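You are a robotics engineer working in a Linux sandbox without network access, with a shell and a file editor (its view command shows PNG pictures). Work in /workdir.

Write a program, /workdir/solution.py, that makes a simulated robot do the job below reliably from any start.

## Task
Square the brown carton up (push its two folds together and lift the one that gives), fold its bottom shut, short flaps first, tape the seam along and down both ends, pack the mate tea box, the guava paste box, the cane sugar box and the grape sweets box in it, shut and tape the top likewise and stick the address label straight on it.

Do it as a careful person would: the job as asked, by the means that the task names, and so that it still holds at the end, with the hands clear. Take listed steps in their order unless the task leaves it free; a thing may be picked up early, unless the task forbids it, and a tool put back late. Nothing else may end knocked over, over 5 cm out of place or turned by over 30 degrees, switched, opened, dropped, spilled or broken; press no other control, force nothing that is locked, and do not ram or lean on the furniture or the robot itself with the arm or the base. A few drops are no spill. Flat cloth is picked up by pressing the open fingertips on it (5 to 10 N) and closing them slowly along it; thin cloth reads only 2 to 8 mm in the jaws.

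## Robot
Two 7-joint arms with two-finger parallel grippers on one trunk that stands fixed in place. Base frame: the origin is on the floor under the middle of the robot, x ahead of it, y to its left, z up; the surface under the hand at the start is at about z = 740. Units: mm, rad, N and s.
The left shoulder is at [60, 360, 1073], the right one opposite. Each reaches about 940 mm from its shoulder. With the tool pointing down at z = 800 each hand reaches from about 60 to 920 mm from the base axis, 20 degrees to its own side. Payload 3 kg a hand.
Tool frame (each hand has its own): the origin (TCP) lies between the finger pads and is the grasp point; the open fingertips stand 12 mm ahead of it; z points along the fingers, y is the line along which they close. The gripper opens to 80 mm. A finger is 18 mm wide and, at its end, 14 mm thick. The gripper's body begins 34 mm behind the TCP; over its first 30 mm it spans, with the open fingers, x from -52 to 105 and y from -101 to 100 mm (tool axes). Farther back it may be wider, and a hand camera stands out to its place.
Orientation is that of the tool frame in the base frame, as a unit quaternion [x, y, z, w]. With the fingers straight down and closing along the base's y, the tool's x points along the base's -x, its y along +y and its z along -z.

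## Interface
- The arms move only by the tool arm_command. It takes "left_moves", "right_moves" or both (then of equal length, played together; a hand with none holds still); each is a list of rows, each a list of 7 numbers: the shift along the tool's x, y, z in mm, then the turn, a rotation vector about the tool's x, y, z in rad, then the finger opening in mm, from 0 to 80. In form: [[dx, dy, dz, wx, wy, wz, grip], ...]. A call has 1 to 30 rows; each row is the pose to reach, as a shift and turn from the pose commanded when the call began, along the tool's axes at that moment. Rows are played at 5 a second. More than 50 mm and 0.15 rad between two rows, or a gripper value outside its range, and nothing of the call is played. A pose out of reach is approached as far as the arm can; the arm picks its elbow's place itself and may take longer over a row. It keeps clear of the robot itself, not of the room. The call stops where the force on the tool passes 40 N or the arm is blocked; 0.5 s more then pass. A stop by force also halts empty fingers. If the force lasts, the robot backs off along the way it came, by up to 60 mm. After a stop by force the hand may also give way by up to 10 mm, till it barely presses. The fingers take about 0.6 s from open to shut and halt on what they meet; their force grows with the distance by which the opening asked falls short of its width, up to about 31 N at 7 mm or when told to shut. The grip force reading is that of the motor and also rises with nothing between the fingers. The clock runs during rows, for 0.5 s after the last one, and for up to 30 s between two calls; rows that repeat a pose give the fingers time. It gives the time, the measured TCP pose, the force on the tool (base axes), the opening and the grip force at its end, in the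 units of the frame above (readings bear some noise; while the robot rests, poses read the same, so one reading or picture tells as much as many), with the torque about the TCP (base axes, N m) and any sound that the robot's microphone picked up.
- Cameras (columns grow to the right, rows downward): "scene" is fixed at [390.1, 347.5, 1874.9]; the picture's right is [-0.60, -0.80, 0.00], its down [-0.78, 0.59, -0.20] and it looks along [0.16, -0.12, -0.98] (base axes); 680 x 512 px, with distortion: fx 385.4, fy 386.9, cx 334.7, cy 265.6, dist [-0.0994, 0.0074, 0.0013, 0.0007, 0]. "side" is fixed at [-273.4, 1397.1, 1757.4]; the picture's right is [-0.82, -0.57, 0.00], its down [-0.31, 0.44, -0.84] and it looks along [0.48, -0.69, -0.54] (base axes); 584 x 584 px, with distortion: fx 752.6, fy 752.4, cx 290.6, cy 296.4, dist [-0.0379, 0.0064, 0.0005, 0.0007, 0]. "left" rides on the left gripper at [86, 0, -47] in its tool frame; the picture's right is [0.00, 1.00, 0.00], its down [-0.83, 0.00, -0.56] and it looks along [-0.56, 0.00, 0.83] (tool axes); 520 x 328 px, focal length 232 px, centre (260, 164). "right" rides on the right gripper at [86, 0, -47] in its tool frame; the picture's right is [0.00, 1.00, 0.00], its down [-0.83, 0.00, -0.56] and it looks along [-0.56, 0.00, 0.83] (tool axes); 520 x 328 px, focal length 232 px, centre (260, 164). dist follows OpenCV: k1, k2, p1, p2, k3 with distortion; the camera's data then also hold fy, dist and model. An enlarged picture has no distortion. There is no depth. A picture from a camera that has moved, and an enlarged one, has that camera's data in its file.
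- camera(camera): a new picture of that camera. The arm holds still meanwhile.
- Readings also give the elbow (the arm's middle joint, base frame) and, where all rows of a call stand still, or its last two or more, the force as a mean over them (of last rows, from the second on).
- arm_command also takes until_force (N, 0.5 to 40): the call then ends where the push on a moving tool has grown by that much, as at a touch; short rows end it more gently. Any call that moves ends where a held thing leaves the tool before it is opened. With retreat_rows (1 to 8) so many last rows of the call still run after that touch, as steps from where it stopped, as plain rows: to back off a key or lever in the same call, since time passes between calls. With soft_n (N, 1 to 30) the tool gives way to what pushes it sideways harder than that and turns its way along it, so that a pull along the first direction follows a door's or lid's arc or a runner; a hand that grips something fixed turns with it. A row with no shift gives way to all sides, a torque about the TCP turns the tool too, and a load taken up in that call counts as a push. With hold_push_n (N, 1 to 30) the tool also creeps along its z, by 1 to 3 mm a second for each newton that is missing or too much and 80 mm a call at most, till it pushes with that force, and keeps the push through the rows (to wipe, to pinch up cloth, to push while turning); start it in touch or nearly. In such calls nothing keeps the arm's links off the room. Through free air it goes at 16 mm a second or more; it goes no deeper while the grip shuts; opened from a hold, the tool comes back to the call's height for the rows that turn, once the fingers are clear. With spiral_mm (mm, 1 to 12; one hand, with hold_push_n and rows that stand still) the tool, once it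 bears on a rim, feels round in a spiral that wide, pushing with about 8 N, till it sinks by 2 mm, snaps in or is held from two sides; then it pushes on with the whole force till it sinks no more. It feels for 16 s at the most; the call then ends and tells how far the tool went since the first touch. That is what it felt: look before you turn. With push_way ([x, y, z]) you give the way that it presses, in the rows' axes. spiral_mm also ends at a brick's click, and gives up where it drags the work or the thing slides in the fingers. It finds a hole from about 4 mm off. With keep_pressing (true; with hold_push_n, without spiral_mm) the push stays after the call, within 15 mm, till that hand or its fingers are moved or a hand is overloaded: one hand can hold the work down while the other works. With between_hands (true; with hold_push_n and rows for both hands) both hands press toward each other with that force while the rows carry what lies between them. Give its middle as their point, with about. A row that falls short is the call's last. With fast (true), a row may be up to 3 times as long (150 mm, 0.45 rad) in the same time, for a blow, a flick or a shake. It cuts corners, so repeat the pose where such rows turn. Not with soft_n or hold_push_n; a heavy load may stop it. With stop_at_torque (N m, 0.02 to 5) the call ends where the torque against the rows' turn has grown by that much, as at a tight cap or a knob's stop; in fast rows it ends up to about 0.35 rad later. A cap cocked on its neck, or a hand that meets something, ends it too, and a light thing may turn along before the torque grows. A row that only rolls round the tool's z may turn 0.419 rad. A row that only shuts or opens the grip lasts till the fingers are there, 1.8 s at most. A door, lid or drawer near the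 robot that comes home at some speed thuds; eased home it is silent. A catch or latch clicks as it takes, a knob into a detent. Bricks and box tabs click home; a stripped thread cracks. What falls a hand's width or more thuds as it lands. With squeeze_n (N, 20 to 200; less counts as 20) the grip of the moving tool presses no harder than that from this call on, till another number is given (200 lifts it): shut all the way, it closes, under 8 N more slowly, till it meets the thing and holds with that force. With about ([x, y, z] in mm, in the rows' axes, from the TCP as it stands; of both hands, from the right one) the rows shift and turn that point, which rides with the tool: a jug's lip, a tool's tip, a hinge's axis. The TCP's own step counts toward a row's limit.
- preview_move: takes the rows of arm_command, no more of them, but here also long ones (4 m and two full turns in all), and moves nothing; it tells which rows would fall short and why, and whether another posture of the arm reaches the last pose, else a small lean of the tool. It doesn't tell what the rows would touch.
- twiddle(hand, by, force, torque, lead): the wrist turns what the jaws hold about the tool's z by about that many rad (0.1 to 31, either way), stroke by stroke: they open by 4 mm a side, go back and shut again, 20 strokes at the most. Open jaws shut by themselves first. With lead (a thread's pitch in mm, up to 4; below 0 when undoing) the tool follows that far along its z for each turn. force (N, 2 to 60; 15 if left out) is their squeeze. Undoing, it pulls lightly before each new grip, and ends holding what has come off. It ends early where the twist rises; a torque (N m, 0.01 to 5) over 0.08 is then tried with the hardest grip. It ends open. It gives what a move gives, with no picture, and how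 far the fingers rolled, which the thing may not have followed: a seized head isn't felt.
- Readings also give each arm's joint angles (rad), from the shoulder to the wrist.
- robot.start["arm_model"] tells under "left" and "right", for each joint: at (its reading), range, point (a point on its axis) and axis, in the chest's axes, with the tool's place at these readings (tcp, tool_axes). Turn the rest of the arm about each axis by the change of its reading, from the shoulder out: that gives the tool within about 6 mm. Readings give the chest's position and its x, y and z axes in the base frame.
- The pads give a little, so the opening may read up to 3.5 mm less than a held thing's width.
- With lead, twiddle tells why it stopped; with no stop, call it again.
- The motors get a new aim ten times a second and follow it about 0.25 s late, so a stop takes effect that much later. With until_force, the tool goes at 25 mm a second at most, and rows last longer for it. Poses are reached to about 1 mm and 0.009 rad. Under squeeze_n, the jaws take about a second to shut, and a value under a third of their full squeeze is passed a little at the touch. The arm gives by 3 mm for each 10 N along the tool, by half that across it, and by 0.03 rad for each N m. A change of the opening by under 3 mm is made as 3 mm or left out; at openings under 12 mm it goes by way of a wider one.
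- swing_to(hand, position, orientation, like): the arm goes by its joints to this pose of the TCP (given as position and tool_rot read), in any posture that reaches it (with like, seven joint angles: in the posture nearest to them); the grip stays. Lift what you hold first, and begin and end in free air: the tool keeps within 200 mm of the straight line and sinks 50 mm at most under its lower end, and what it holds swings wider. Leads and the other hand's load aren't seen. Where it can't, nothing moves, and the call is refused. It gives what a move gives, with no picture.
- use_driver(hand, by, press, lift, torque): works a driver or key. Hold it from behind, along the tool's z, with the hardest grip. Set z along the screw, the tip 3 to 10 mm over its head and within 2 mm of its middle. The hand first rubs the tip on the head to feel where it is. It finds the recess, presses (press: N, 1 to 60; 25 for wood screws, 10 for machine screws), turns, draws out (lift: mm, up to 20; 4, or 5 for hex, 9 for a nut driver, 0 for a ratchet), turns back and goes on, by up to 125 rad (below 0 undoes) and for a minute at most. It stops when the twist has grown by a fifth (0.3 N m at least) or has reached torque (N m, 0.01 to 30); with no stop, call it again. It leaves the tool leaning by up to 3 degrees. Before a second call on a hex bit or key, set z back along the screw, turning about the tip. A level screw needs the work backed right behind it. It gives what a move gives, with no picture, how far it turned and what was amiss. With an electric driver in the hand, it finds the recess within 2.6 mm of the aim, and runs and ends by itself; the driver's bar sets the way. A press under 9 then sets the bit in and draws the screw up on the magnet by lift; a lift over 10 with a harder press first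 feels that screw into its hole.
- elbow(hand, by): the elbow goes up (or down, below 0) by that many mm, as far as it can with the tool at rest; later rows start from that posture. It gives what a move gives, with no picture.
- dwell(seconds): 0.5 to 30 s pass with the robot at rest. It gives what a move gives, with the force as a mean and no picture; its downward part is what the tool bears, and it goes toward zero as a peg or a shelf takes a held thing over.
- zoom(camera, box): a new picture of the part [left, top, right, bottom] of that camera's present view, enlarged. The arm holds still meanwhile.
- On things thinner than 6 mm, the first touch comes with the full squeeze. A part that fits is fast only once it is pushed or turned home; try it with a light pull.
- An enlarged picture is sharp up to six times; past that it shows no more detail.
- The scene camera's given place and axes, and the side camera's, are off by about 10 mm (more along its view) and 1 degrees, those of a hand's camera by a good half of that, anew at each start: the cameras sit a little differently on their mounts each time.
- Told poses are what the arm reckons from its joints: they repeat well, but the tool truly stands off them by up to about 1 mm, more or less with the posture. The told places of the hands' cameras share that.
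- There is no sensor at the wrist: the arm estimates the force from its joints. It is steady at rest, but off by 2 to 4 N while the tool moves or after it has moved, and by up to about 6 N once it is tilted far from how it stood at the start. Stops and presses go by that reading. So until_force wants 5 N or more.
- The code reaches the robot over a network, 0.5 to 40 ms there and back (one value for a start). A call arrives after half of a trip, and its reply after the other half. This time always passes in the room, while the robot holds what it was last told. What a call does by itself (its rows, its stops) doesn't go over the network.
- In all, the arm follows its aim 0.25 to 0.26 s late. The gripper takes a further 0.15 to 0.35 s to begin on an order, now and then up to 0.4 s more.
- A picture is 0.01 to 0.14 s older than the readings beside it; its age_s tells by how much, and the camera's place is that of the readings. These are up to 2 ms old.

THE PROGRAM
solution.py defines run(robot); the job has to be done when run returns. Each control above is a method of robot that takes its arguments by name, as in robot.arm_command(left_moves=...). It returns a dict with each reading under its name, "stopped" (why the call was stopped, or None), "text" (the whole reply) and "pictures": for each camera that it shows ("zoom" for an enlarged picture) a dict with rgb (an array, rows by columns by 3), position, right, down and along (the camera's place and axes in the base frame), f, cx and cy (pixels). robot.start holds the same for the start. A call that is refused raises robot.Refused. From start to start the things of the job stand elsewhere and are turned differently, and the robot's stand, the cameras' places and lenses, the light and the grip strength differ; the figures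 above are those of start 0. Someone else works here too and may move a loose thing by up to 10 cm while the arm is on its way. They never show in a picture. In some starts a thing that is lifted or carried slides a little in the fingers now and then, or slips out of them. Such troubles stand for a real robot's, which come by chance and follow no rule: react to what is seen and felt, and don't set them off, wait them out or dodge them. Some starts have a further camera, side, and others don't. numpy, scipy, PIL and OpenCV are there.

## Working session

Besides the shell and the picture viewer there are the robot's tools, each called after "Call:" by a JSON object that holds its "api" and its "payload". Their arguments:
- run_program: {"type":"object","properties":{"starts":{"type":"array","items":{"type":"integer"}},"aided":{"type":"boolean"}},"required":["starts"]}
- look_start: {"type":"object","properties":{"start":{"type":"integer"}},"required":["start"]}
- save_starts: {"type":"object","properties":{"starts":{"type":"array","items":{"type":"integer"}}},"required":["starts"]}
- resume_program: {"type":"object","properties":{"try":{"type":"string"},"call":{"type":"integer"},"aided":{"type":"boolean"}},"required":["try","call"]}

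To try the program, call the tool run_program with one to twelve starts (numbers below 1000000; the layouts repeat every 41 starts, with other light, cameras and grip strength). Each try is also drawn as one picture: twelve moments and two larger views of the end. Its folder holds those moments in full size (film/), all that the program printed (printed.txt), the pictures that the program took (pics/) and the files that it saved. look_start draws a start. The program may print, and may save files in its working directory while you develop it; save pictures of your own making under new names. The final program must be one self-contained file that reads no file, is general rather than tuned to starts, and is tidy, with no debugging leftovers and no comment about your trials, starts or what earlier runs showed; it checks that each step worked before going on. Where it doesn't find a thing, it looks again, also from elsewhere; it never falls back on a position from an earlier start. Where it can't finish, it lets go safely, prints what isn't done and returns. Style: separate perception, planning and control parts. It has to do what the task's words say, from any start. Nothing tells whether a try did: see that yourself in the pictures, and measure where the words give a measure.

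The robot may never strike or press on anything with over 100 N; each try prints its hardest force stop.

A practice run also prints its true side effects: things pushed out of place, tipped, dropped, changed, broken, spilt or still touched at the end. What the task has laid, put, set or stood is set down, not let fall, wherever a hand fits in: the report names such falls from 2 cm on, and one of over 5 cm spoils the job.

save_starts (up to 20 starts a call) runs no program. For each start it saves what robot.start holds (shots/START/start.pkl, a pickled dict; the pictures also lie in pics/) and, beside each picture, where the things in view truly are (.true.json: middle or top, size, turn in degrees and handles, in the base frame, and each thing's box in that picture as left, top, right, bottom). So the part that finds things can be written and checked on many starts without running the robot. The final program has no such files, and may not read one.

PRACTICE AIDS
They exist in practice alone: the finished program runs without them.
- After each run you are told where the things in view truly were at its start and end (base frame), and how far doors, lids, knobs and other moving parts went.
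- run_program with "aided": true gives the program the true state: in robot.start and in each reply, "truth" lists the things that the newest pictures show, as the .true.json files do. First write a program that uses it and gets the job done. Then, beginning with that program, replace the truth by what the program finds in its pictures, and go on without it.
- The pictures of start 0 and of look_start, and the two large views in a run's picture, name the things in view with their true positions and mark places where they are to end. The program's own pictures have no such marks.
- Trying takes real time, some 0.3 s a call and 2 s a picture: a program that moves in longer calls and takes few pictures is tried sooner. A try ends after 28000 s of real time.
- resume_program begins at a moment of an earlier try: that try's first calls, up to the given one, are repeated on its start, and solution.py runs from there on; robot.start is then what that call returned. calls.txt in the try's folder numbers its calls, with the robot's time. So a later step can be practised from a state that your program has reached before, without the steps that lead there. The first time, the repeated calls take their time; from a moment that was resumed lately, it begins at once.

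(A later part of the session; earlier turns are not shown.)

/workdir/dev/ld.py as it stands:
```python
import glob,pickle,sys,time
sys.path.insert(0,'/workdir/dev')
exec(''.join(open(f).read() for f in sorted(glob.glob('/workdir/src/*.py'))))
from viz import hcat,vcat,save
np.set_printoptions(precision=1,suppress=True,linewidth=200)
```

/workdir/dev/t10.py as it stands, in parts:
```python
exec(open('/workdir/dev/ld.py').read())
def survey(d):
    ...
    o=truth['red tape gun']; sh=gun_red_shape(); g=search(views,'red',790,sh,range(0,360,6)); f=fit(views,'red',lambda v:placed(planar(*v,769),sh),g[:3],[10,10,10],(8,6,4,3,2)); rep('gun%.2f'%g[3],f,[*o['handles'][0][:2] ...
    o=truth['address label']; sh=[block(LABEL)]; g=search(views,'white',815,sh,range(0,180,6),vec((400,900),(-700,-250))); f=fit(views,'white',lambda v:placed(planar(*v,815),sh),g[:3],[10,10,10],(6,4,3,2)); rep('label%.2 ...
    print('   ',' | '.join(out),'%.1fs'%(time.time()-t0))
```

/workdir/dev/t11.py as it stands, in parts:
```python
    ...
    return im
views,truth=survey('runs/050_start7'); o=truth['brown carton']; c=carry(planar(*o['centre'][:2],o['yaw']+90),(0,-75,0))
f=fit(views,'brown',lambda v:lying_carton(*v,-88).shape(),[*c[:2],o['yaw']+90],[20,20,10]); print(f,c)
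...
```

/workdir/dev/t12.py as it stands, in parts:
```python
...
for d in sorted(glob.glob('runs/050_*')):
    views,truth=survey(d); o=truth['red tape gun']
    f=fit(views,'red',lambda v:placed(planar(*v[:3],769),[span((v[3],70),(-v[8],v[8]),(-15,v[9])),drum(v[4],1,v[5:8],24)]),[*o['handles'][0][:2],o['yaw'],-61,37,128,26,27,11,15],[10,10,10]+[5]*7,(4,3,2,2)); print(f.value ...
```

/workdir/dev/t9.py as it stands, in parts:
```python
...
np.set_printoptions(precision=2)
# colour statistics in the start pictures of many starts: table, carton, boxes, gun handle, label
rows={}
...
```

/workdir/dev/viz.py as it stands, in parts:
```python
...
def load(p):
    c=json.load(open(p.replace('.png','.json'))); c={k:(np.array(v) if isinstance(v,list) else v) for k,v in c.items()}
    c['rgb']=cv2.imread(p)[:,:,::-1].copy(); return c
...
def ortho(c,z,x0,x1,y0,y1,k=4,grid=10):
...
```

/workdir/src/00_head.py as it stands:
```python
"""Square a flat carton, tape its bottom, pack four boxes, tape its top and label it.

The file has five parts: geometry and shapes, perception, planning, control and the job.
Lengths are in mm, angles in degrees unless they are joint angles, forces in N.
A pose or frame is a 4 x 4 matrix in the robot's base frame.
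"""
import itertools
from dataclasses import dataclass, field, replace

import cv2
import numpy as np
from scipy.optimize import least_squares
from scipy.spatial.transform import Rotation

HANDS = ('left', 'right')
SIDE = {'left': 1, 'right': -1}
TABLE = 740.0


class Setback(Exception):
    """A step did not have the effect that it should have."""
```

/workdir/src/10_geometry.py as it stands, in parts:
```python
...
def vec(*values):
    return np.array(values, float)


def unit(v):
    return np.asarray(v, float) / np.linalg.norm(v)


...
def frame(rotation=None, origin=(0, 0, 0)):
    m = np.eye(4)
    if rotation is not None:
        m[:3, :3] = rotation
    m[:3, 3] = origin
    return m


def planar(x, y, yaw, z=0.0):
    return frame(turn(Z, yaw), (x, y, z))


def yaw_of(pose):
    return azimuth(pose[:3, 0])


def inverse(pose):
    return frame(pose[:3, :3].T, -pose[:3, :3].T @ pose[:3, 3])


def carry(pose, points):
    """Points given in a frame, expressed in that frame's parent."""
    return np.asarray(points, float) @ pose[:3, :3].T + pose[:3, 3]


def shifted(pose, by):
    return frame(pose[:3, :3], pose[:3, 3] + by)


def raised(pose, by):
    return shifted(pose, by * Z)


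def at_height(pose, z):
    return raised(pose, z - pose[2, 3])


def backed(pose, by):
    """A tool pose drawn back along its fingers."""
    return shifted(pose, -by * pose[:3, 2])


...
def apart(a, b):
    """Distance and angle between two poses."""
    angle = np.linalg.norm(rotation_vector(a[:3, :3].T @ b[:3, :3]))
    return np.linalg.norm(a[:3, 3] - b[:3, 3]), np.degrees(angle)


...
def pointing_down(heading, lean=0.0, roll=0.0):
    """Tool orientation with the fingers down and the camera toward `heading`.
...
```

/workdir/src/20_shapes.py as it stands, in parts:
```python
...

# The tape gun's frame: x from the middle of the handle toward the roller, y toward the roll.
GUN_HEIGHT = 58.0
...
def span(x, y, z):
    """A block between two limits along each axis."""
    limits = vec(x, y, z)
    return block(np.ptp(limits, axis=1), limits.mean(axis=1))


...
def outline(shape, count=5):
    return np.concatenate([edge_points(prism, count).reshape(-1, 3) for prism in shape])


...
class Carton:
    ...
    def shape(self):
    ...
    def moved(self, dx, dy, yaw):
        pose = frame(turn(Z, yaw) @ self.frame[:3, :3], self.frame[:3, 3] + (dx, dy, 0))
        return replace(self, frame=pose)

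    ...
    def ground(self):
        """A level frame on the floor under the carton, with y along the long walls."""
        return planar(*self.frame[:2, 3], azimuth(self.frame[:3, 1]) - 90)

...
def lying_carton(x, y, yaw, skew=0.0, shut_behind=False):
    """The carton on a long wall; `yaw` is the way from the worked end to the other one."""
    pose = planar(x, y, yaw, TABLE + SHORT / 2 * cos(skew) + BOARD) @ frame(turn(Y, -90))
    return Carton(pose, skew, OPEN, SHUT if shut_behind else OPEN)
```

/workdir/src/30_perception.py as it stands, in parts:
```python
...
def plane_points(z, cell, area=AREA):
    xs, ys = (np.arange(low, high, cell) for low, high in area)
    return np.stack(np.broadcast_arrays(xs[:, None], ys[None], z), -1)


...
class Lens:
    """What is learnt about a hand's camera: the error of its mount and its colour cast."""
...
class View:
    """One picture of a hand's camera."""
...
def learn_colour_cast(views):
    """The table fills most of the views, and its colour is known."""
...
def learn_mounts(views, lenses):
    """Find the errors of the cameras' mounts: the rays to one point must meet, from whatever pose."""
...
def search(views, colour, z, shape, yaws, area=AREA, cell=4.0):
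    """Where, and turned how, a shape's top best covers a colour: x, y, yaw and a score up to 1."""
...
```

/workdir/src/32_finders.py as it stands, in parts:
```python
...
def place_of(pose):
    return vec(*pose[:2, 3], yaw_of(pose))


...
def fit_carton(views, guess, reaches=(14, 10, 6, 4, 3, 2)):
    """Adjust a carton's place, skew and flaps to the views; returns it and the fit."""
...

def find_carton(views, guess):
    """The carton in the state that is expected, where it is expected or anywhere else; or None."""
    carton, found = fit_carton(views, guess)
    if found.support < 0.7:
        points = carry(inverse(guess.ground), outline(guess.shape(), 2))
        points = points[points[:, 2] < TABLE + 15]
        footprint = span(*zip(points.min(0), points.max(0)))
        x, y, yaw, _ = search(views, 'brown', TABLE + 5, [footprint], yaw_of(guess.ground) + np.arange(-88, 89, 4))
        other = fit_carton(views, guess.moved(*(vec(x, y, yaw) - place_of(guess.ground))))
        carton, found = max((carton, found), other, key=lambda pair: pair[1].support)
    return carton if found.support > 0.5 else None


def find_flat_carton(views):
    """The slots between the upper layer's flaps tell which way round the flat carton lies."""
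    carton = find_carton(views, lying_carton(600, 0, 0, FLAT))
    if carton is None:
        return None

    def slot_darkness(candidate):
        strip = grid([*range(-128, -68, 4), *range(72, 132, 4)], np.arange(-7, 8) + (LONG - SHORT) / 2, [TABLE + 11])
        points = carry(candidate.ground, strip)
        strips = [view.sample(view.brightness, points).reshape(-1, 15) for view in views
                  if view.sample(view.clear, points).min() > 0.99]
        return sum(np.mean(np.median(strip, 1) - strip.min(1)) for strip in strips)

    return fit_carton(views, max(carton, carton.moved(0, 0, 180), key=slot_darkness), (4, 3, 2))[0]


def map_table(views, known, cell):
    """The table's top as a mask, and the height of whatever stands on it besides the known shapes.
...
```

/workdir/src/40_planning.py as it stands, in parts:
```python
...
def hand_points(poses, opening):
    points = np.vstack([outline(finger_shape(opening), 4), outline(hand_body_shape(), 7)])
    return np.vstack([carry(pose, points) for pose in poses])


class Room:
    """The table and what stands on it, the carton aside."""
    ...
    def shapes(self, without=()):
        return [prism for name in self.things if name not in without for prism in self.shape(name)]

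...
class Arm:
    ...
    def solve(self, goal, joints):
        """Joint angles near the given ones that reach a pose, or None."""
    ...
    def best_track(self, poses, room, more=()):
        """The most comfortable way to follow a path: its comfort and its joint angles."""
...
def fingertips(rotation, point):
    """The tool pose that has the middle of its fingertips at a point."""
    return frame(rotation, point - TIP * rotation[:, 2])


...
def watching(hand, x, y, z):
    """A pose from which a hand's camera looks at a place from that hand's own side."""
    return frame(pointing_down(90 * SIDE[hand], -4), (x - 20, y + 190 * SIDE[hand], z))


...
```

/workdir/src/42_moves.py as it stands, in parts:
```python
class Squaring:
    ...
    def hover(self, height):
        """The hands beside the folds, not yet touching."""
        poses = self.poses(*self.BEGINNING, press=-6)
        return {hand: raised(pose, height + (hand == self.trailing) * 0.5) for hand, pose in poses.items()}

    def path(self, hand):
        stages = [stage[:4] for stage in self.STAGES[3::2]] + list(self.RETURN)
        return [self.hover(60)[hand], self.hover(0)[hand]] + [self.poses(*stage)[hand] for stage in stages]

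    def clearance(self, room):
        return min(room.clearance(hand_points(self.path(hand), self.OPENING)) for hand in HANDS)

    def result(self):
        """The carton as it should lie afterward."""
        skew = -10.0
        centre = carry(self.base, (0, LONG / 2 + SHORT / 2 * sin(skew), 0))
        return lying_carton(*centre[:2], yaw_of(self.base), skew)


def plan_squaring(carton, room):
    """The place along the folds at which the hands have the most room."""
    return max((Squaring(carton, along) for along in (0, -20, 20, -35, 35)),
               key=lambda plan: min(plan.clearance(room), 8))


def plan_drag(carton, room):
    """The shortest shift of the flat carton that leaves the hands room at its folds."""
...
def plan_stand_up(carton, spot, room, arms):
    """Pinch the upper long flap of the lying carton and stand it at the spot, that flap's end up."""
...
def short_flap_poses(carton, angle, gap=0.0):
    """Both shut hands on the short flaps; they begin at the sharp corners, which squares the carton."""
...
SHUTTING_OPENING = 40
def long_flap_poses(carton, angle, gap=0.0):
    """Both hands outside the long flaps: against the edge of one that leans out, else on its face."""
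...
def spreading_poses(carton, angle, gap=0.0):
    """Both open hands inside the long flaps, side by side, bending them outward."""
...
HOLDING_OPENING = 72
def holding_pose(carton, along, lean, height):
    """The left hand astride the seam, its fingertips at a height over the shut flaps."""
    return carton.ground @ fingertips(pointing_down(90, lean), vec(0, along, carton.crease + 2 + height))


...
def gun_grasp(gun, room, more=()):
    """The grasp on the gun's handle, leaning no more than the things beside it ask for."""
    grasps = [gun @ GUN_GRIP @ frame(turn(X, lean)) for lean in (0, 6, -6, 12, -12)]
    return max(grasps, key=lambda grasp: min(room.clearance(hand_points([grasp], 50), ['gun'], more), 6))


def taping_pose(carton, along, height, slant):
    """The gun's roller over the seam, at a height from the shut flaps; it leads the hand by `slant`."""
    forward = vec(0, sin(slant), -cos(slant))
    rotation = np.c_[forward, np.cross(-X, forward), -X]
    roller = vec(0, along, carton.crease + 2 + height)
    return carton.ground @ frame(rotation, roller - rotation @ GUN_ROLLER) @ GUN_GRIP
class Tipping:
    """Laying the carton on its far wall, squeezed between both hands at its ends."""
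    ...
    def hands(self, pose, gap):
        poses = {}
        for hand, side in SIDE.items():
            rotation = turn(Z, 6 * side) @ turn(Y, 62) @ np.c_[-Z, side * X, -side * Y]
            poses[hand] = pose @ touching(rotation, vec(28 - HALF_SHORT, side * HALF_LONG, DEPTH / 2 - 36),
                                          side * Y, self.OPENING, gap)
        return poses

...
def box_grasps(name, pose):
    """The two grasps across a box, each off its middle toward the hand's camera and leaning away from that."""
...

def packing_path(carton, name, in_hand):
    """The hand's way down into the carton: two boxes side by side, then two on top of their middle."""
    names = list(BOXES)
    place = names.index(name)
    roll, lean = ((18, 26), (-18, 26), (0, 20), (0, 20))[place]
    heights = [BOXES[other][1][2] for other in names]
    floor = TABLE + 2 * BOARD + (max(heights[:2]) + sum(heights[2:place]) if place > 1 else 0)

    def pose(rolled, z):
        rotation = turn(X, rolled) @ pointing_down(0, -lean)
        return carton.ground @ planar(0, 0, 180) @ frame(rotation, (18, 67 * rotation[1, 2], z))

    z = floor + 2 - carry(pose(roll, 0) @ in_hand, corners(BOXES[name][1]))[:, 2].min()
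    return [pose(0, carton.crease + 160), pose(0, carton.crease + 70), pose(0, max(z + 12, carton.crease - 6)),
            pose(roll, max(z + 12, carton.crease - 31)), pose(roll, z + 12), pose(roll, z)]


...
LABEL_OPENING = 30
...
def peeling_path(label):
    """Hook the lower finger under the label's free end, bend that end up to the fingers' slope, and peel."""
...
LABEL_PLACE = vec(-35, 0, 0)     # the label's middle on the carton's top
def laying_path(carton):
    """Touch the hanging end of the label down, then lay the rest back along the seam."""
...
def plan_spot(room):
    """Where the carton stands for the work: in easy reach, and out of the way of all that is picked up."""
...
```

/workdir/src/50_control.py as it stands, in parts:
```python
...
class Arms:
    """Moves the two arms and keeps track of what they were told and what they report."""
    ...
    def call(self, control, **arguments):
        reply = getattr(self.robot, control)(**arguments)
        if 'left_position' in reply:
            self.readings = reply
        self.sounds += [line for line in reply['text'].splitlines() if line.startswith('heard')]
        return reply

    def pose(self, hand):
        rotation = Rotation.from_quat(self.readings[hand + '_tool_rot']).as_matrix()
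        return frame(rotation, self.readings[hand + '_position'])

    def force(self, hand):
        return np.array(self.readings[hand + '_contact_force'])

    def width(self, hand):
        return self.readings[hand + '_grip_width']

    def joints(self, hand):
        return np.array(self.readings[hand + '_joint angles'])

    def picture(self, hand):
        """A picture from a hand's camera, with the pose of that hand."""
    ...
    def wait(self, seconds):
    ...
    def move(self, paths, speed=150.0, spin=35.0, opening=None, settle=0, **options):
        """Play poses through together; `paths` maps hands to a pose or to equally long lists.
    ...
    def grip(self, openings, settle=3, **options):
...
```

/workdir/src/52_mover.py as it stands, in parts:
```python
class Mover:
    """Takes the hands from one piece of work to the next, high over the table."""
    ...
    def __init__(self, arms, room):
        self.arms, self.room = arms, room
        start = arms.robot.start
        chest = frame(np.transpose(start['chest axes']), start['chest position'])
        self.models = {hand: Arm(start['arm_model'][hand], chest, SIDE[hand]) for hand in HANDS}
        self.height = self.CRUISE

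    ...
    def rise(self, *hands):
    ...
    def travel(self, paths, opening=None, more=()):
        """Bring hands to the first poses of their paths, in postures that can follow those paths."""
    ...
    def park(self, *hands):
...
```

```bash
cd /workdir; sed -i 's/rotation = turn(Z, 6 \* side) @ turn(Y, 62) @ np.c_\[-Z, side \* X, -side \* Y\]/rotation = turn(Y, 62) @ np.c_[-Z, side * X, -side * Y] @ turn(Y, -6)/' src/42_moves.py
cat > src/60_job.py <<'E'
# ======================================================================== the job

def expect(condition, otherwise):
    if not condition:
        raise Setback(otherwise)


def together(stages):
    """Turn a list of poses for both hands into a path for each hand."""
    return {hand: [stage[hand] for stage in stages] for hand in stages[0]}


def both(opening):
    return dict.fromkeys(HANDS, opening)


class Job:
    """The steps of the job. Each looks first, acts, and checks what it has done."""

    def __init__(self, robot):
        self.arms, self.room = Arms(robot), Room()
        self.mover = Mover(self.arms, self.room)
        self.lenses = {hand: Lens() for hand in HANDS}
        self.carton = self.spot = None

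    def steps(self):
        closing = lambda end: [(f'shutting the {end}', self.shut), (f'taping the {end}', self.tape)]
        return [('finding the things', self.survey), ('squaring the carton', self.square),
                ('standing the carton on its top', self.stand_up), *closing('bottom'),
                ('laying the carton down', self.tip_over), ('standing the carton on its bottom', self.stand_up),
                ('opening the top', self.spread), *[(f'packing the {name}', partial(self.pack, name)) for name in BOXES],
                *closing('top'), ('sticking the label on', self.label)]

    # ---- looking

    def look(self, *hands):
        return [View(*self.arms.picture(hand), self.arms.width(hand), self.lenses[hand]) for hand in hands]

    def look_from(self, poses):
        self.mover.travel({hand: [pose] for hand, pose in poses.items()}, dict.fromkeys(poses, 80))
        return self.look(*poses)

    def seek(self, what, finder, place, hands=HANDS):
        """Look at a place until a finder finds its thing, from other sides if need be."""
        views = []
        for dx, dy, dz in ((0, 0, 0), (60, -50, 30), (-60, 50, 60)):
            x, y = np.clip(place[0] + dx, 520, 720), place[1] + dy
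            views += self.look_from({hand: watching(hand, x, y, self.mover.height + dz) for hand in hands})
            found = finder(views)
            if found is not None:
                return found
        raise Setback(f'the {what} is not to be seen')

    def see_carton(self, *guesses, hands=HANDS):
        guesses = guesses or (self.carton,)
        self.mover.height = max(Mover.CRUISE, max(outline(guess.shape(), 2)[:, 2].max() for guess in guesses) + 165)
        self.carton = self.seek('carton', lambda views: find_carton(views, *guesses), guesses[0].frame[:2, 3], hands)
        return self.carton

    def confirm_carton(self, *hands):
        """A last look from close by: is the carton still where the hands expect it?"""
        carton, found = fit_carton(self.look(*hands), self.carton, (8, 5, 3))
        expect(found.support > 0.35 and apart(carton.frame, self.carton.frame)[0] < 6, 'the carton has been moved')

    def survey(self):
        self.mover.rise(*HANDS)
        views = []
        for poses in zip(*map(survey_poses, HANDS)):
            self.arms.move(dict(zip(HANDS, poses)), 240, 41, both(80), settle=1)
            views += self.look(*HANDS)
        for lens in self.lenses.values():
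            learn_colour_cast([view for view in views if view.lens is lens])
        expect(learn_mounts(views, list(self.lenses.values())) > 60, 'the views share too little to check the cameras')
        self.carton = find_flat_carton(views) or self.seek('carton', find_flat_carton, (620, 0))
        finders = {name: (partial(find_box, name=name), (650, 250)) for name in BOXES}
        finders.update(gun=(find_gun, (650, -200)), label=(find_label, (620, -300)))
        for name, (finder, place) in finders.items():
            pose = finder(views)
            self.room.things[name] = self.seek(name, finder, place) if pose is None else pose
        self.room.top, self.room.relief = map_table(views, self.room.shapes() + self.carton.shape(), Room.CELL)
        self.spot = plan_spot(self.room)

    # ---- the carton

    def square(self):
        arms = self.arms
        plan = plan_squaring(self.see_carton(), self.room)
        if plan.clearance(self.room) < 0:
            self.drag(plan_drag(self.carton, self.room))
            plan = plan_squaring(self.see_carton(), self.room)
        self.mover.travel({hand: plan.path(hand) for hand in HANDS}, both(plan.OPENING))
        self.confirm_carton(*HANDS)
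        arms.move(plan.hover(0), speed=40, settle=1)
        rest = arms.force(plan.leading) - arms.force(plan.trailing)

        def correction(wanted):
            line = unit(arms.aim[plan.leading][:3, 3] - arms.aim[plan.trailing][:3, 3])
            return 0.45 * (wanted - (arms.force(plan.leading) - arms.force(plan.trailing) - rest) @ line / 2)

        press = 0.0
        for _ in range(8):
            press += min(correction(31), 5.5)
            arms.move(plan.poses(*plan.BEGINNING, press), speed=20, settle=1)
            if correction(31) < 0.7:
                break
        expect(press < 24, 'the fingers have missed the folds')
        for *stage, push in plan.STAGES:
            press += np.clip(correction(push), -6, 2) if push else 0
            arms.move(plan.poses(*stage, press), speed=60, settle=1)
        arms.wait(5)
        arms.move(together([plan.poses(*stage, press) for stage in plan.RETURN]), speed=60)
        arms.move(together(plan.leaving(press)), speed=40)
        expect(self.see_carton(plan.result()).skew > -25, 'the carton has not stayed open')

    def drag(self, shift):
        """Slide the flat carton under the fingertips of one hand."""
        hand = 'left' if self.carton.frame[1, 3] > 0 else 'right'
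        over = fingertips(pointing_down(90 * SIDE[hand]), (*self.carton.frame[:2, 3], TABLE + 16))
        self.mover.travel({hand: [raised(over, 40), shifted(over, shift)]}, {hand: 80})
        self.confirm_carton(hand)
        self.arms.move({hand: over})
        self.arms.move({hand: at_height(over, TABLE + TIP + 2 * BOARD - 3.5)}, speed=15, settle=1)
        self.arms.move({hand: shifted(self.arms.aim[hand], shift)}, speed=40)
        self.arms.move({hand: raised(self.arms.aim[hand], 30)}, speed=60)
        self.carton = self.carton.moved(*shift)

    def stand_up(self):
        arms = self.arms
        plan = plan_stand_up(self.carton, self.spot, self.room, self.mover.models)
        hand, ready = plan.hand, backed(plan.grasp, 55)
        self.mover.park(*(other for other in HANDS if other != hand))
        self.mover.travel({hand: [ready, plan.grasp] + plan.path}, {hand: 50})
        self.confirm_carton(hand)
        arms.move({hand: plan.grasp}, speed=60, settle=1)
        arms.grip({hand: 0}, squeeze_n=200)
        arms.move({hand: plan.path[:-1]}, speed=90, spin=25)
        arms.move({hand: plan.path[-1]}, speed=25, settle=1)
        arms.grip({hand: 30}, settle=2)
        arms.move({hand: backed(arms.aim[hand], 50)}, speed=100)
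        expect(self.see_carton(plan.goal, self.carton).standing, 'the carton is not standing')

    def shut(self):
        self.fold_short_flaps()
        self.fold_long_flaps()

    def fold_short_flaps(self):
        arms, carton = self.arms, self.carton
        first = min(*carton.flaps[2:], 0)
        folding = [short_flap_poses(carton, angle) for angle in (first, *range(15, 151, 15))]
        ready = short_flap_poses(carton, first, 25)
        self.mover.travel(together([ready] + folding[::3]), both(0))
        self.confirm_carton(*HANDS)
        arms.move(together([short_flap_poses(carton, first, 4)]), speed=60)
        arms.move(together(folding), speed=32)
        arms.wait(10)
        arms.move(together(folding[:5:-1] + [short_flap_poses(carton, 78, 25)]), speed=45)
        self.see_carton(replace(carton, skew=0.0, flaps=(*carton.flaps[:2], 88, 88)))

    def fold_long_flaps(self):
        arms, carton = self.arms, self.carton
        first = min(*carton.flaps[:2], 0) - 1
        angles = [first, *(angle for angle in (-40, -25, -10) if angle > first), 10, 20, 30, 50, 70, 88]
        folding = [long_flap_poses(carton, angle) for angle in angles]
        self.mover.travel(together([long_flap_poses(carton, first, 10)] + folding[::2]), both(SHUTTING_OPENING))
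        self.confirm_carton(*HANDS)
        jammed = arms.move(together(folding), speed=35, until_force=20)['stopped']
        if not jammed:
            arms.wait(4)
            arms.move(together([long_flap_poses(carton, 60, 4), long_flap_poses(carton, 30, 8)]), speed=70)
        expect(not jammed, 'the long flaps do not go down over the short ones')
        self.see_carton(replace(carton, flaps=(50, 50, 90, 90)))

    def hold_carton(self, along, lean):
        """Press both long flaps down with the left hand."""
        poses = [holding_pose(self.carton, along, lean, height) for height in (62, 4, -3)]
        self.mover.travel({'left': poses}, {'left': HOLDING_OPENING})
        self.arms.move({'left': poses[1]}, speed=40)
        self.arms.move({'left': poses[2]}, speed=15, settle=1)

    def release_carton(self):
        self.arms.move({'left': raised(self.arms.aim['left'], 70)}, speed=60)
        self.mover.park('left')

    def tape(self):
        self.hold_carton(60, 25)
        self.see_carton(replace(self.carton, flaps=SHUT), hands=['right'])
        grasp = self.take_gun()
        try:
            self.lay_tape()
        finally:
            self.put_gun_back(grasp)
        expect(min(self.see_carton().flaps[:2]) > 75, 'the tape does not hold the flaps')

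    def take_gun(self):
        arms, things = self.arms, self.room.things
        things['gun'] = self.seek('tape gun', find_gun, things['gun'][:2, 3] + (60, 60), ['right'])
        grasp = gun_grasp(things['gun'], self.room, self.carton.shape())
        self.mover.travel({'right': [backed(grasp, 45), grasp]}, {'right': 50})
        arms.move({'right': grasp}, speed=40, settle=1)
        arms.grip({'right': 0}, squeeze_n=200)
        arms.move({'right': raised(grasp, 40)}, speed=50, settle=1)
        expect(abs(arms.width('right') - GUN_HANDLE_WIDTH) < 4, 'the tape gun is not in the hand')
        return grasp

    def put_gun_back(self, grasp):
        arms = self.arms
        self.mover.travel({'right': [raised(grasp, 25)]})
        arms.move({'right': raised(grasp, 1)}, speed=25, settle=1)
        arms.grip({'right': 50}, settle=2)
        arms.move({'right': backed(grasp, 50)}, speed=100)

    def lay_tape(self):
        """One strip: up the right end, along the seam and down the left end."""
        arms, end = self.arms, HALF_LONG
        poses = lambda *stations: [taping_pose(self.carton, *station) for station in stations]
        roll = lambda *stations, speed=30: arms.move({'right': poses(*stations)}, speed=speed, spin=30, settle=1)
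        self.mover.travel({'right': poses((-end - 35, -61, 32), (-end, 17, 15), (end - 9, 8, -20), (end + 16, 6, -75),
                                          (end + 2, -64, -75))})
        roll((-end - 20, -61, 32))
        roll((-end - 2, -61, 32), speed=15)
        roll((-end - 1, -43, 32), (-end + 1, -9, 32))
        roll((-end - 13, -7, 32), (-end - 12, 11, 25), (-end - 4, 17, 15), (-end + 8, 17, 5))
        roll((-end + 8, 8, 0), speed=15)
        roll((-end + 70, 8, 5))
        self.release_carton()
        roll((5, 8, -5), (55, 8, -10), (end - 9, 8, -20), speed=35)
        roll((end - 6, 11, -45), (end - 4, 14, -60), (end + 10, 14, -68), (end + 16, 6, -75), (end + 17, -14, -75))
        self.hold_carton(0, 0)
        roll((end + 2, -14, -75), speed=15)
        roll((end + 2, -64, -75))
        roll((end + 6, -64, -55), (end + 6, -64, -40), (end + 30, -64, -45))
        self.release_carton()
        roll((end + 35, -20, -55), (end + 30, 70, -50), (0, 90, -20), (-200, 90, 0), speed=200)

    def tip_over(self):
        arms = self.arms
        plan = Tipping(self.carton)
        frames, start = plan.frames(), self.carton.frame
        path = [plan.hands(pose, -6) for pose in frames]
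        self.mover.travel(together([plan.hands(start, 50)] + path[::3] + [plan.hands(frames[-1], 40)]), both(plan.OPENING))
        self.confirm_carton(*HANDS)
        arms.move(plan.hands(start, 6), speed=80)
        arms.move(plan.hands(start, -6), speed=15, settle=1)
        arms.move(together(path[:-1]), speed=70, spin=25)
        arms.move(path[-1], speed=20, settle=1)
        arms.move(together([plan.hands(frames[-1], 8), plan.hands(frames[-1], 40)]), speed=50)
        expect(not self.see_carton(plan.goal, replace(self.carton)).standing, 'the carton is still upside down')

    def spread(self):
        arms, carton = self.arms, self.carton
        bending = [spreading_poses(carton, angle) for angle in (0, 20, 40, 60, 80, 92)]
        ready = spreading_poses(carton, 0, 10)
        self.mover.travel(together([{hand: raised(pose, 50) for hand, pose in ready.items()}] + bending[::2]), both(80))
        self.confirm_carton(*HANDS)
        arms.move(ready, speed=50)
        arms.move(together(bending), speed=40)
        arms.wait(8)
        arms.move(together(bending[:1:-1] + [spreading_poses(carton, 30)]), speed=60)
        expect(max(self.see_carton(replace(carton, flaps=(-52, -52, 0, 0))).flaps[:2]) < -35, 'the flaps do not stay open')

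    # ---- the boxes

    def pack(self, name):
        arms, room, size = self.arms, self.room, BOXES[name][1]
        room.things[name] = box = self.seek(name, partial(find_box, name=name), room.things[name][:2, 3] - (0, 90), ['left'])
        grasp = choose_box_grasp(name, room, self.carton, self.mover.models['left'])
        self.mover.travel({'left': [raised(grasp, 45), grasp]}, {'left': 80})
        arms.move({'left': grasp}, speed=40, settle=1)
        arms.grip({'left': 0}, settle=5, squeeze_n=20)
        expect(abs(arms.width('left') - size[1]) < 6, f'the {name} is not in the hand')
        path = packing_path(self.carton, name, inverse(grasp) @ box)
        self.mover.travel({'left': path}, more=self.carton.shape())
        arms.move({'left': path[1]})
        arms.move({'left': path[2:-1]}, speed=40, spin=18)
        arms.move({'left': path[-1]}, speed=20, settle=1)
        arms.grip({'left': size[1] + 8})
        arms.move({'left': path[-2:1:-1]}, speed=40, spin=22)
        arms.move({'left': path[0]})
        del room.things[name]
        self.see_carton()

    # ---- the label

    def label(self):
        arms, things = self.arms, self.room.things
        things['label'] = self.seek('label', find_label, things['label'][:2, 3] + (20, 110), ['right'])
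        path = peeling_path(things['label'])
        self.mover.travel({'right': path}, {'right': LABEL_OPENING})
        arms.move({'right': path[1]})
        arms.move({'right': path[2:4]}, speed=25, settle=1)
        arms.grip({'right': 0}, settle=4)
        arms.move({'right': path[4:]}, speed=35)
        self.hold_carton(88, 25)
        path = laying_path(self.carton)
        self.mover.travel({'right': path})
        arms.move({'right': path[1]}, speed=100, settle=5)
        arms.move({'right': path[2:]}, speed=25, settle=1)
        arms.grip({'right': 20})
        arms.move({'right': shifted(path[-1], self.carton.ground[:3, :3] @ (0, -45, 0))}, speed=25)
        arms.move({'right': raised(arms.aim['right'], 50)}, speed=60)
        self.release_carton()
        self.see_carton()
        presses = [self.carton.ground @ fingertips(pointing_down(-90), LABEL_PLACE + (0, y, self.carton.crease + 2))
                   for y in (38, 0, -38)]
        self.mover.travel({'right': [raised(presses[0], 30)]}, {'right': 20})
        for press in presses:
            arms.move({'right': [raised(press, 15), raised(press, -3), raised(press, 15)]}, speed=25)
        self.see_carton()

    def let_go(self):
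        for hand in HANDS:
            self.arms.move({hand: raised(self.arms.aim[hand], 40)}, speed=40)


def run(robot):
    job = Job(robot)
    steps = job.steps()
    for index, (name, step) in enumerate(steps):
        for _ in range(3):
            try:
                step()
                break
            except Setback as setback:
                print(f'{name}: {setback}')
                job.let_go()
        else:
            print('Not done:', ', '.join(name for name, _ in steps[index:]))
            return
    job.mover.park(*HANDS)
    print('Done.')
E
python3 - <<'E'
s=open('/workdir/src/42_moves.py').read()
s=s.replace('''    def path(self, hand):
        stages''','''    def leaving(self, press):
        """The leading finger lets its fold slide down; then both hands draw away."""
        last = self.poses(*self.RETURN[-1], press)
        out = self.base[:3, 1]
        return [{self.leading: shifted(backed(last[self.leading], back), aside * out),
                 self.trailing: shifted(last[self.trailing], -away * out)} for back, aside, away in ((0, 14, 12), (25, 14, 35))]

    def path(self, hand):
        stages''')
s=s.replace('''def packing_path(''','''def choose_box_grasp(name, room, carton, arm):
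    def merit(grasp):
        gap = room.clearance(hand_points([grasp, raised(grasp, 60)], 80), [name], carton.shape())
        return min(gap, 6) / 10 + arm.best_track([raised(grasp, 150), grasp], room, carton.shape())[0]

    return max(box_grasps(name, room.things[name]), key=merit)


def packing_path(''')
open('/workdir/src/42_moves.py','w').write(s)
s=open('/workdir/src/32_finders.py').read()
a=s.index('def find_carton'); b=s.index('def find_flat_carton')
s=s[:a]+'''def searched_carton(views, guess):
    """A carton moved to where its footprint best covers the brown in the views."""
    points = carry(inverse(guess.ground), outline(guess.shape(), 2))
    points = points[points[:, 2] < TABLE + 15]
    footprint = span(*zip(points.min(0), points.max(0)))
    x, y, yaw, _ = search(views, 'brown', TABLE + 5, [footprint], yaw_of(guess.ground) + np.arange(-88, 89, 4))
    return guess.moved(*(vec(x, y, yaw) - place_of(guess.ground)))


def find_carton(views, *guesses):
    """The carton in one of the states that are expected, where it is expected or anywhere else; or None."""
    fits = []
    for guess in itertools.chain(guesses, (searched_carton(views, guess) for guess in guesses)):
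        fits.append(fit_carton(views, guess))
        if fits[-1][1].support > 0.7:
            break
    carton, found = max(fits, key=lambda pair: pair[1].support)
    return carton if found.support > 0.5 else None


'''+s[b:]
open('/workdir/src/32_finders.py','w').write(s)
s=open('/workdir/src/00_head.py').read()
s=s.replace("field, replace\n","field, replace\nfrom functools import partial\n")
open('/workdir/src/00_head.py','w').write(s)
E
cat > dev/fake.py <<'E'
# kinematic stand-in: checks plans of all layouts without the simulator
exec(open('/workdir/dev/ld.py').read())
import json,viz,traceback
class Fake:
    class Refused(Exception): pass
    def __init__(s,n):
        s.start=pickle.load(open(f'/workdir/shots/{n}/start.pkl','rb')); s.start.pop('pictures'); st=s.start
        ch=frame(np.transpose(st['chest axes']),st['chest position']); s.m={h:Arm(st['arm_model'][h],ch,SIDE[h]) for h in HANDS}
        s.q={h:s.m[h].at.copy() for h in HANDS}; s.P={h:frame(Rotation.from_quat(st[h+'_tool_rot']).as_matrix(),st[h+'_position']) for h in HANDS}; s.w=both(80); s.t=0; s.notes={}; s.tag=''; s.job=None
    def rep(s,text=''):
        r=dict(text=text,stopped=None,clock=s.t)
        for h in HANDS: r.update({h+'_position':s.P[h][:3,3],h+'_tool_rot':Rotation.from_matrix(s.P[h][:3,:3]).as_quat(),h+'_contact_force':[0,0,0],h+'_grip_width':s.w[h],h+'_joint angles':s.q[h]})
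        return r
    def note(s,k,v):
        k=s.tag+':'+k; s.notes[k]=min(s.notes.get(k,1e9),v)
    def arm_command(s,**k):
        for h in HANDS:
            P0=s.P[h]
            for row in k.get(h+'_moves',[]):
                P=P0@frame(Rotation.from_rotvec(row[3:6]).as_matrix(),row[:3]); d,a=apart(P,s.P[h]); assert d<=50 and a<=8.59
                q=s.m[h].solve(P,s.q[h])
                if q is None: s.note(h[0]+' UNREACH',0)
                else:
                    s.q[h]=q; L=s.m[h].limits; sp=np.minimum(q-L[:,0],L[:,1]-q)
                    if sp.min()<.05: s.note(h[0]+' j%d'%(sp.argmin()+1),sp.min())
                    if q[3]<.6: s.note(h[0]+' stretch',q[3])
                s.P[h]=P; s.w[h]=row[6]
                if P[2,3]<1050 and s.job.room.things:
                    skip=[n for n in s.job.room.things if np.linalg.norm(s.job.room.things[n][:2,3]-P[:2,3])<62]
                    c=s.job.room.clearance(hand_points([P],row[6] or 22),skip)
                    if c<2: s.note(h[0]+' gap',c)
        s.t+=len(k.get('left_moves') or k['right_moves'])/5+.5; return s.rep()
    def swing_to(s,hand,position,orientation,like):
        s.P[hand]=frame(Rotation.from_quat(orientation).as_matrix(),position); s.q[hand]=np.array(like); s.t+=4; s.sw=getattr(s,'sw',0)+1; return s.rep()
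    def dwell(s,seconds): s.t+=seconds; return s.rep()
def truth_of(n):
    t={}
    for f in glob.glob(f'/workdir/shots/{n}/pics/*.true.json'):
        for o in json.load(open(f))['things']: t[o['name']]=o
    return t
def expect(c,m): pass
class FakeJob(Job):
    def look(s,*h): return []
    def confirm_carton(s,*h): pass
    def survey(s):
        t=truth_of(s.n); o=t['brown carton']; c=carry(planar(*o['centre'][:2],o['yaw']+90),(0,-75,0)); s.carton=lying_carton(*c[:2],o['yaw']+90,FLAT); T=s.room.things
        for n in BOXES: T[n]=planar(*t[n]['centre'][:2],t[n]['yaw'],t[n]['centre'][2])
        l=t['address label']; T['label']=planar(*l['centre'][:2],l['yaw']+90,815)
        g=t.get('red tape gun'); T['gun']=planar(*g['handles'][0][:2],g['yaw'],769) if g else planar(l['centre'][0]-30,l['centre'][1]+150,5,769)
        v=viz.load(f'/workdir/shots/{s.n}/pics/000_scene.png'); im=viz.ortho(v,740,300,1100,-600,700,k=.2,grid=0).astype(float)[::-1,::-1]
        blue=(im[...,2]-im[...,0])>.12*im[...,1]; edge=300+5*np.argmax(blue.mean(1)>.15)
        white=(im.min(2)>150)[:,100:160].mean(1); white[:88]=0; foot=300+5*np.argmax(white>.5) if (white>.5).any() else 1000; foot=max(foot,c[0]+160)
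        P=plane_points(0,5.); s.room.top=(P[...,0]>edge).astype(np.uint8); s.room.relief=np.where((P[...,0]>foot)&(abs(P[...,1]-c[1])<210),np.minimum(1.45*(P[...,0]-foot)+10,275),0)
        s.mover.rise(*HANDS); s.spot=plan_spot(s.room); s.info='edge %d foot %d spot %s'%(edge,foot,s.spot[:2])
def find_carton(views,*g): return g[0]
def find_gun(v): return J.room.things['gun']
def find_label(v): return J.room.things['label']
def find_box(v,name): return J.room.things[name]
for n in map(int,sys.argv[1:]):
    r=Fake(n); J=r.job=FakeJob(r); J.n=n; t0=time.time()
    for name,step in J.steps():
        r.tag=''.join(w[:3] for w in name.split() if w not in('the','carton','on','its','box'))
        try: step()
        except Setback as e: r.note('SETBACK '+str(e)[:40],0)
    print(n,J.info,'t%d sw%d cpu%d'%(r.t,r.sw,time.time()-t0),' '.join('[%s %.1f]'%kv for kv in r.notes.items()),flush=True)
E
time python3 dev/fake.py 0 27
```

```text
0 edge 405 foot 885 spot [575.  30.] t503 sw13 cpu9 [tapbot:SETBACK the work is out of the right arm's reach 0.0] [shutop:SETBACK the work is out of the right arm's reach 0.0] [taptop:SETBACK the work is out of the right arm's reach 0.0]
27 edge 410 foot 890 spot [545.  60.] t523 sw17 cpu16 [tapbot:SETBACK the work is out of the right arm's reach 0.0] [pacguapas:l j7 0.0] [shutop:SETBACK the work is out of the right arm's reach 0.0] [taptop:SETBACK the work is out of the right arm's reach 0.0]
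real	0m27.372s
user	0m26.973s
sys	0m0.148s
```

```bash
cd /workdir; ls; wc -l src/*.py dev/*
```

```text
__pycache__
dev
pics
runs
shots
solution.py
src
start0
     24 src/00_head.py
    107 src/10_geometry.py
    153 src/20_shapes.py
    238 src/30_perception.py
    128 src/32_finders.py
    159 src/40_planning.py
    303 src/42_moves.py
    100 src/50_control.py
     58 src/52_mover.py
    330 src/60_job.py
      1 dev/arm.py
      5 dev/build.sh
     16 dev/e1.py
      5 dev/e2.py
     65 dev/fake.py
     19 dev/fl.py
     25 dev/flip.py
     22 dev/gun.py
     32 dev/kin.py
      3 dev/lab.py
      5 dev/ld.py
    117 dev/lib.py
   6510 dev/m.png
   3414 dev/m0.png
  15853 dev/m1.png
     11 dev/mk.sh
     15 dev/mont.py
      3 dev/pr.sh
     25 dev/sq.py
      7 dev/summ.py
      9 dev/summ2.py
     12 dev/sv.py
     20 dev/t1.py
     22 dev/t10.py
     18 dev/t11.py
      4 dev/t12.py
     20 dev/t2.py
     15 dev/t3.py
     15 dev/t4.py
     10 dev/t5.py
     15 dev/t6.py
     13 dev/t7.py
      6 dev/t8.py
     23 dev/t9.py
     29 dev/viz.py
  27984 total
```

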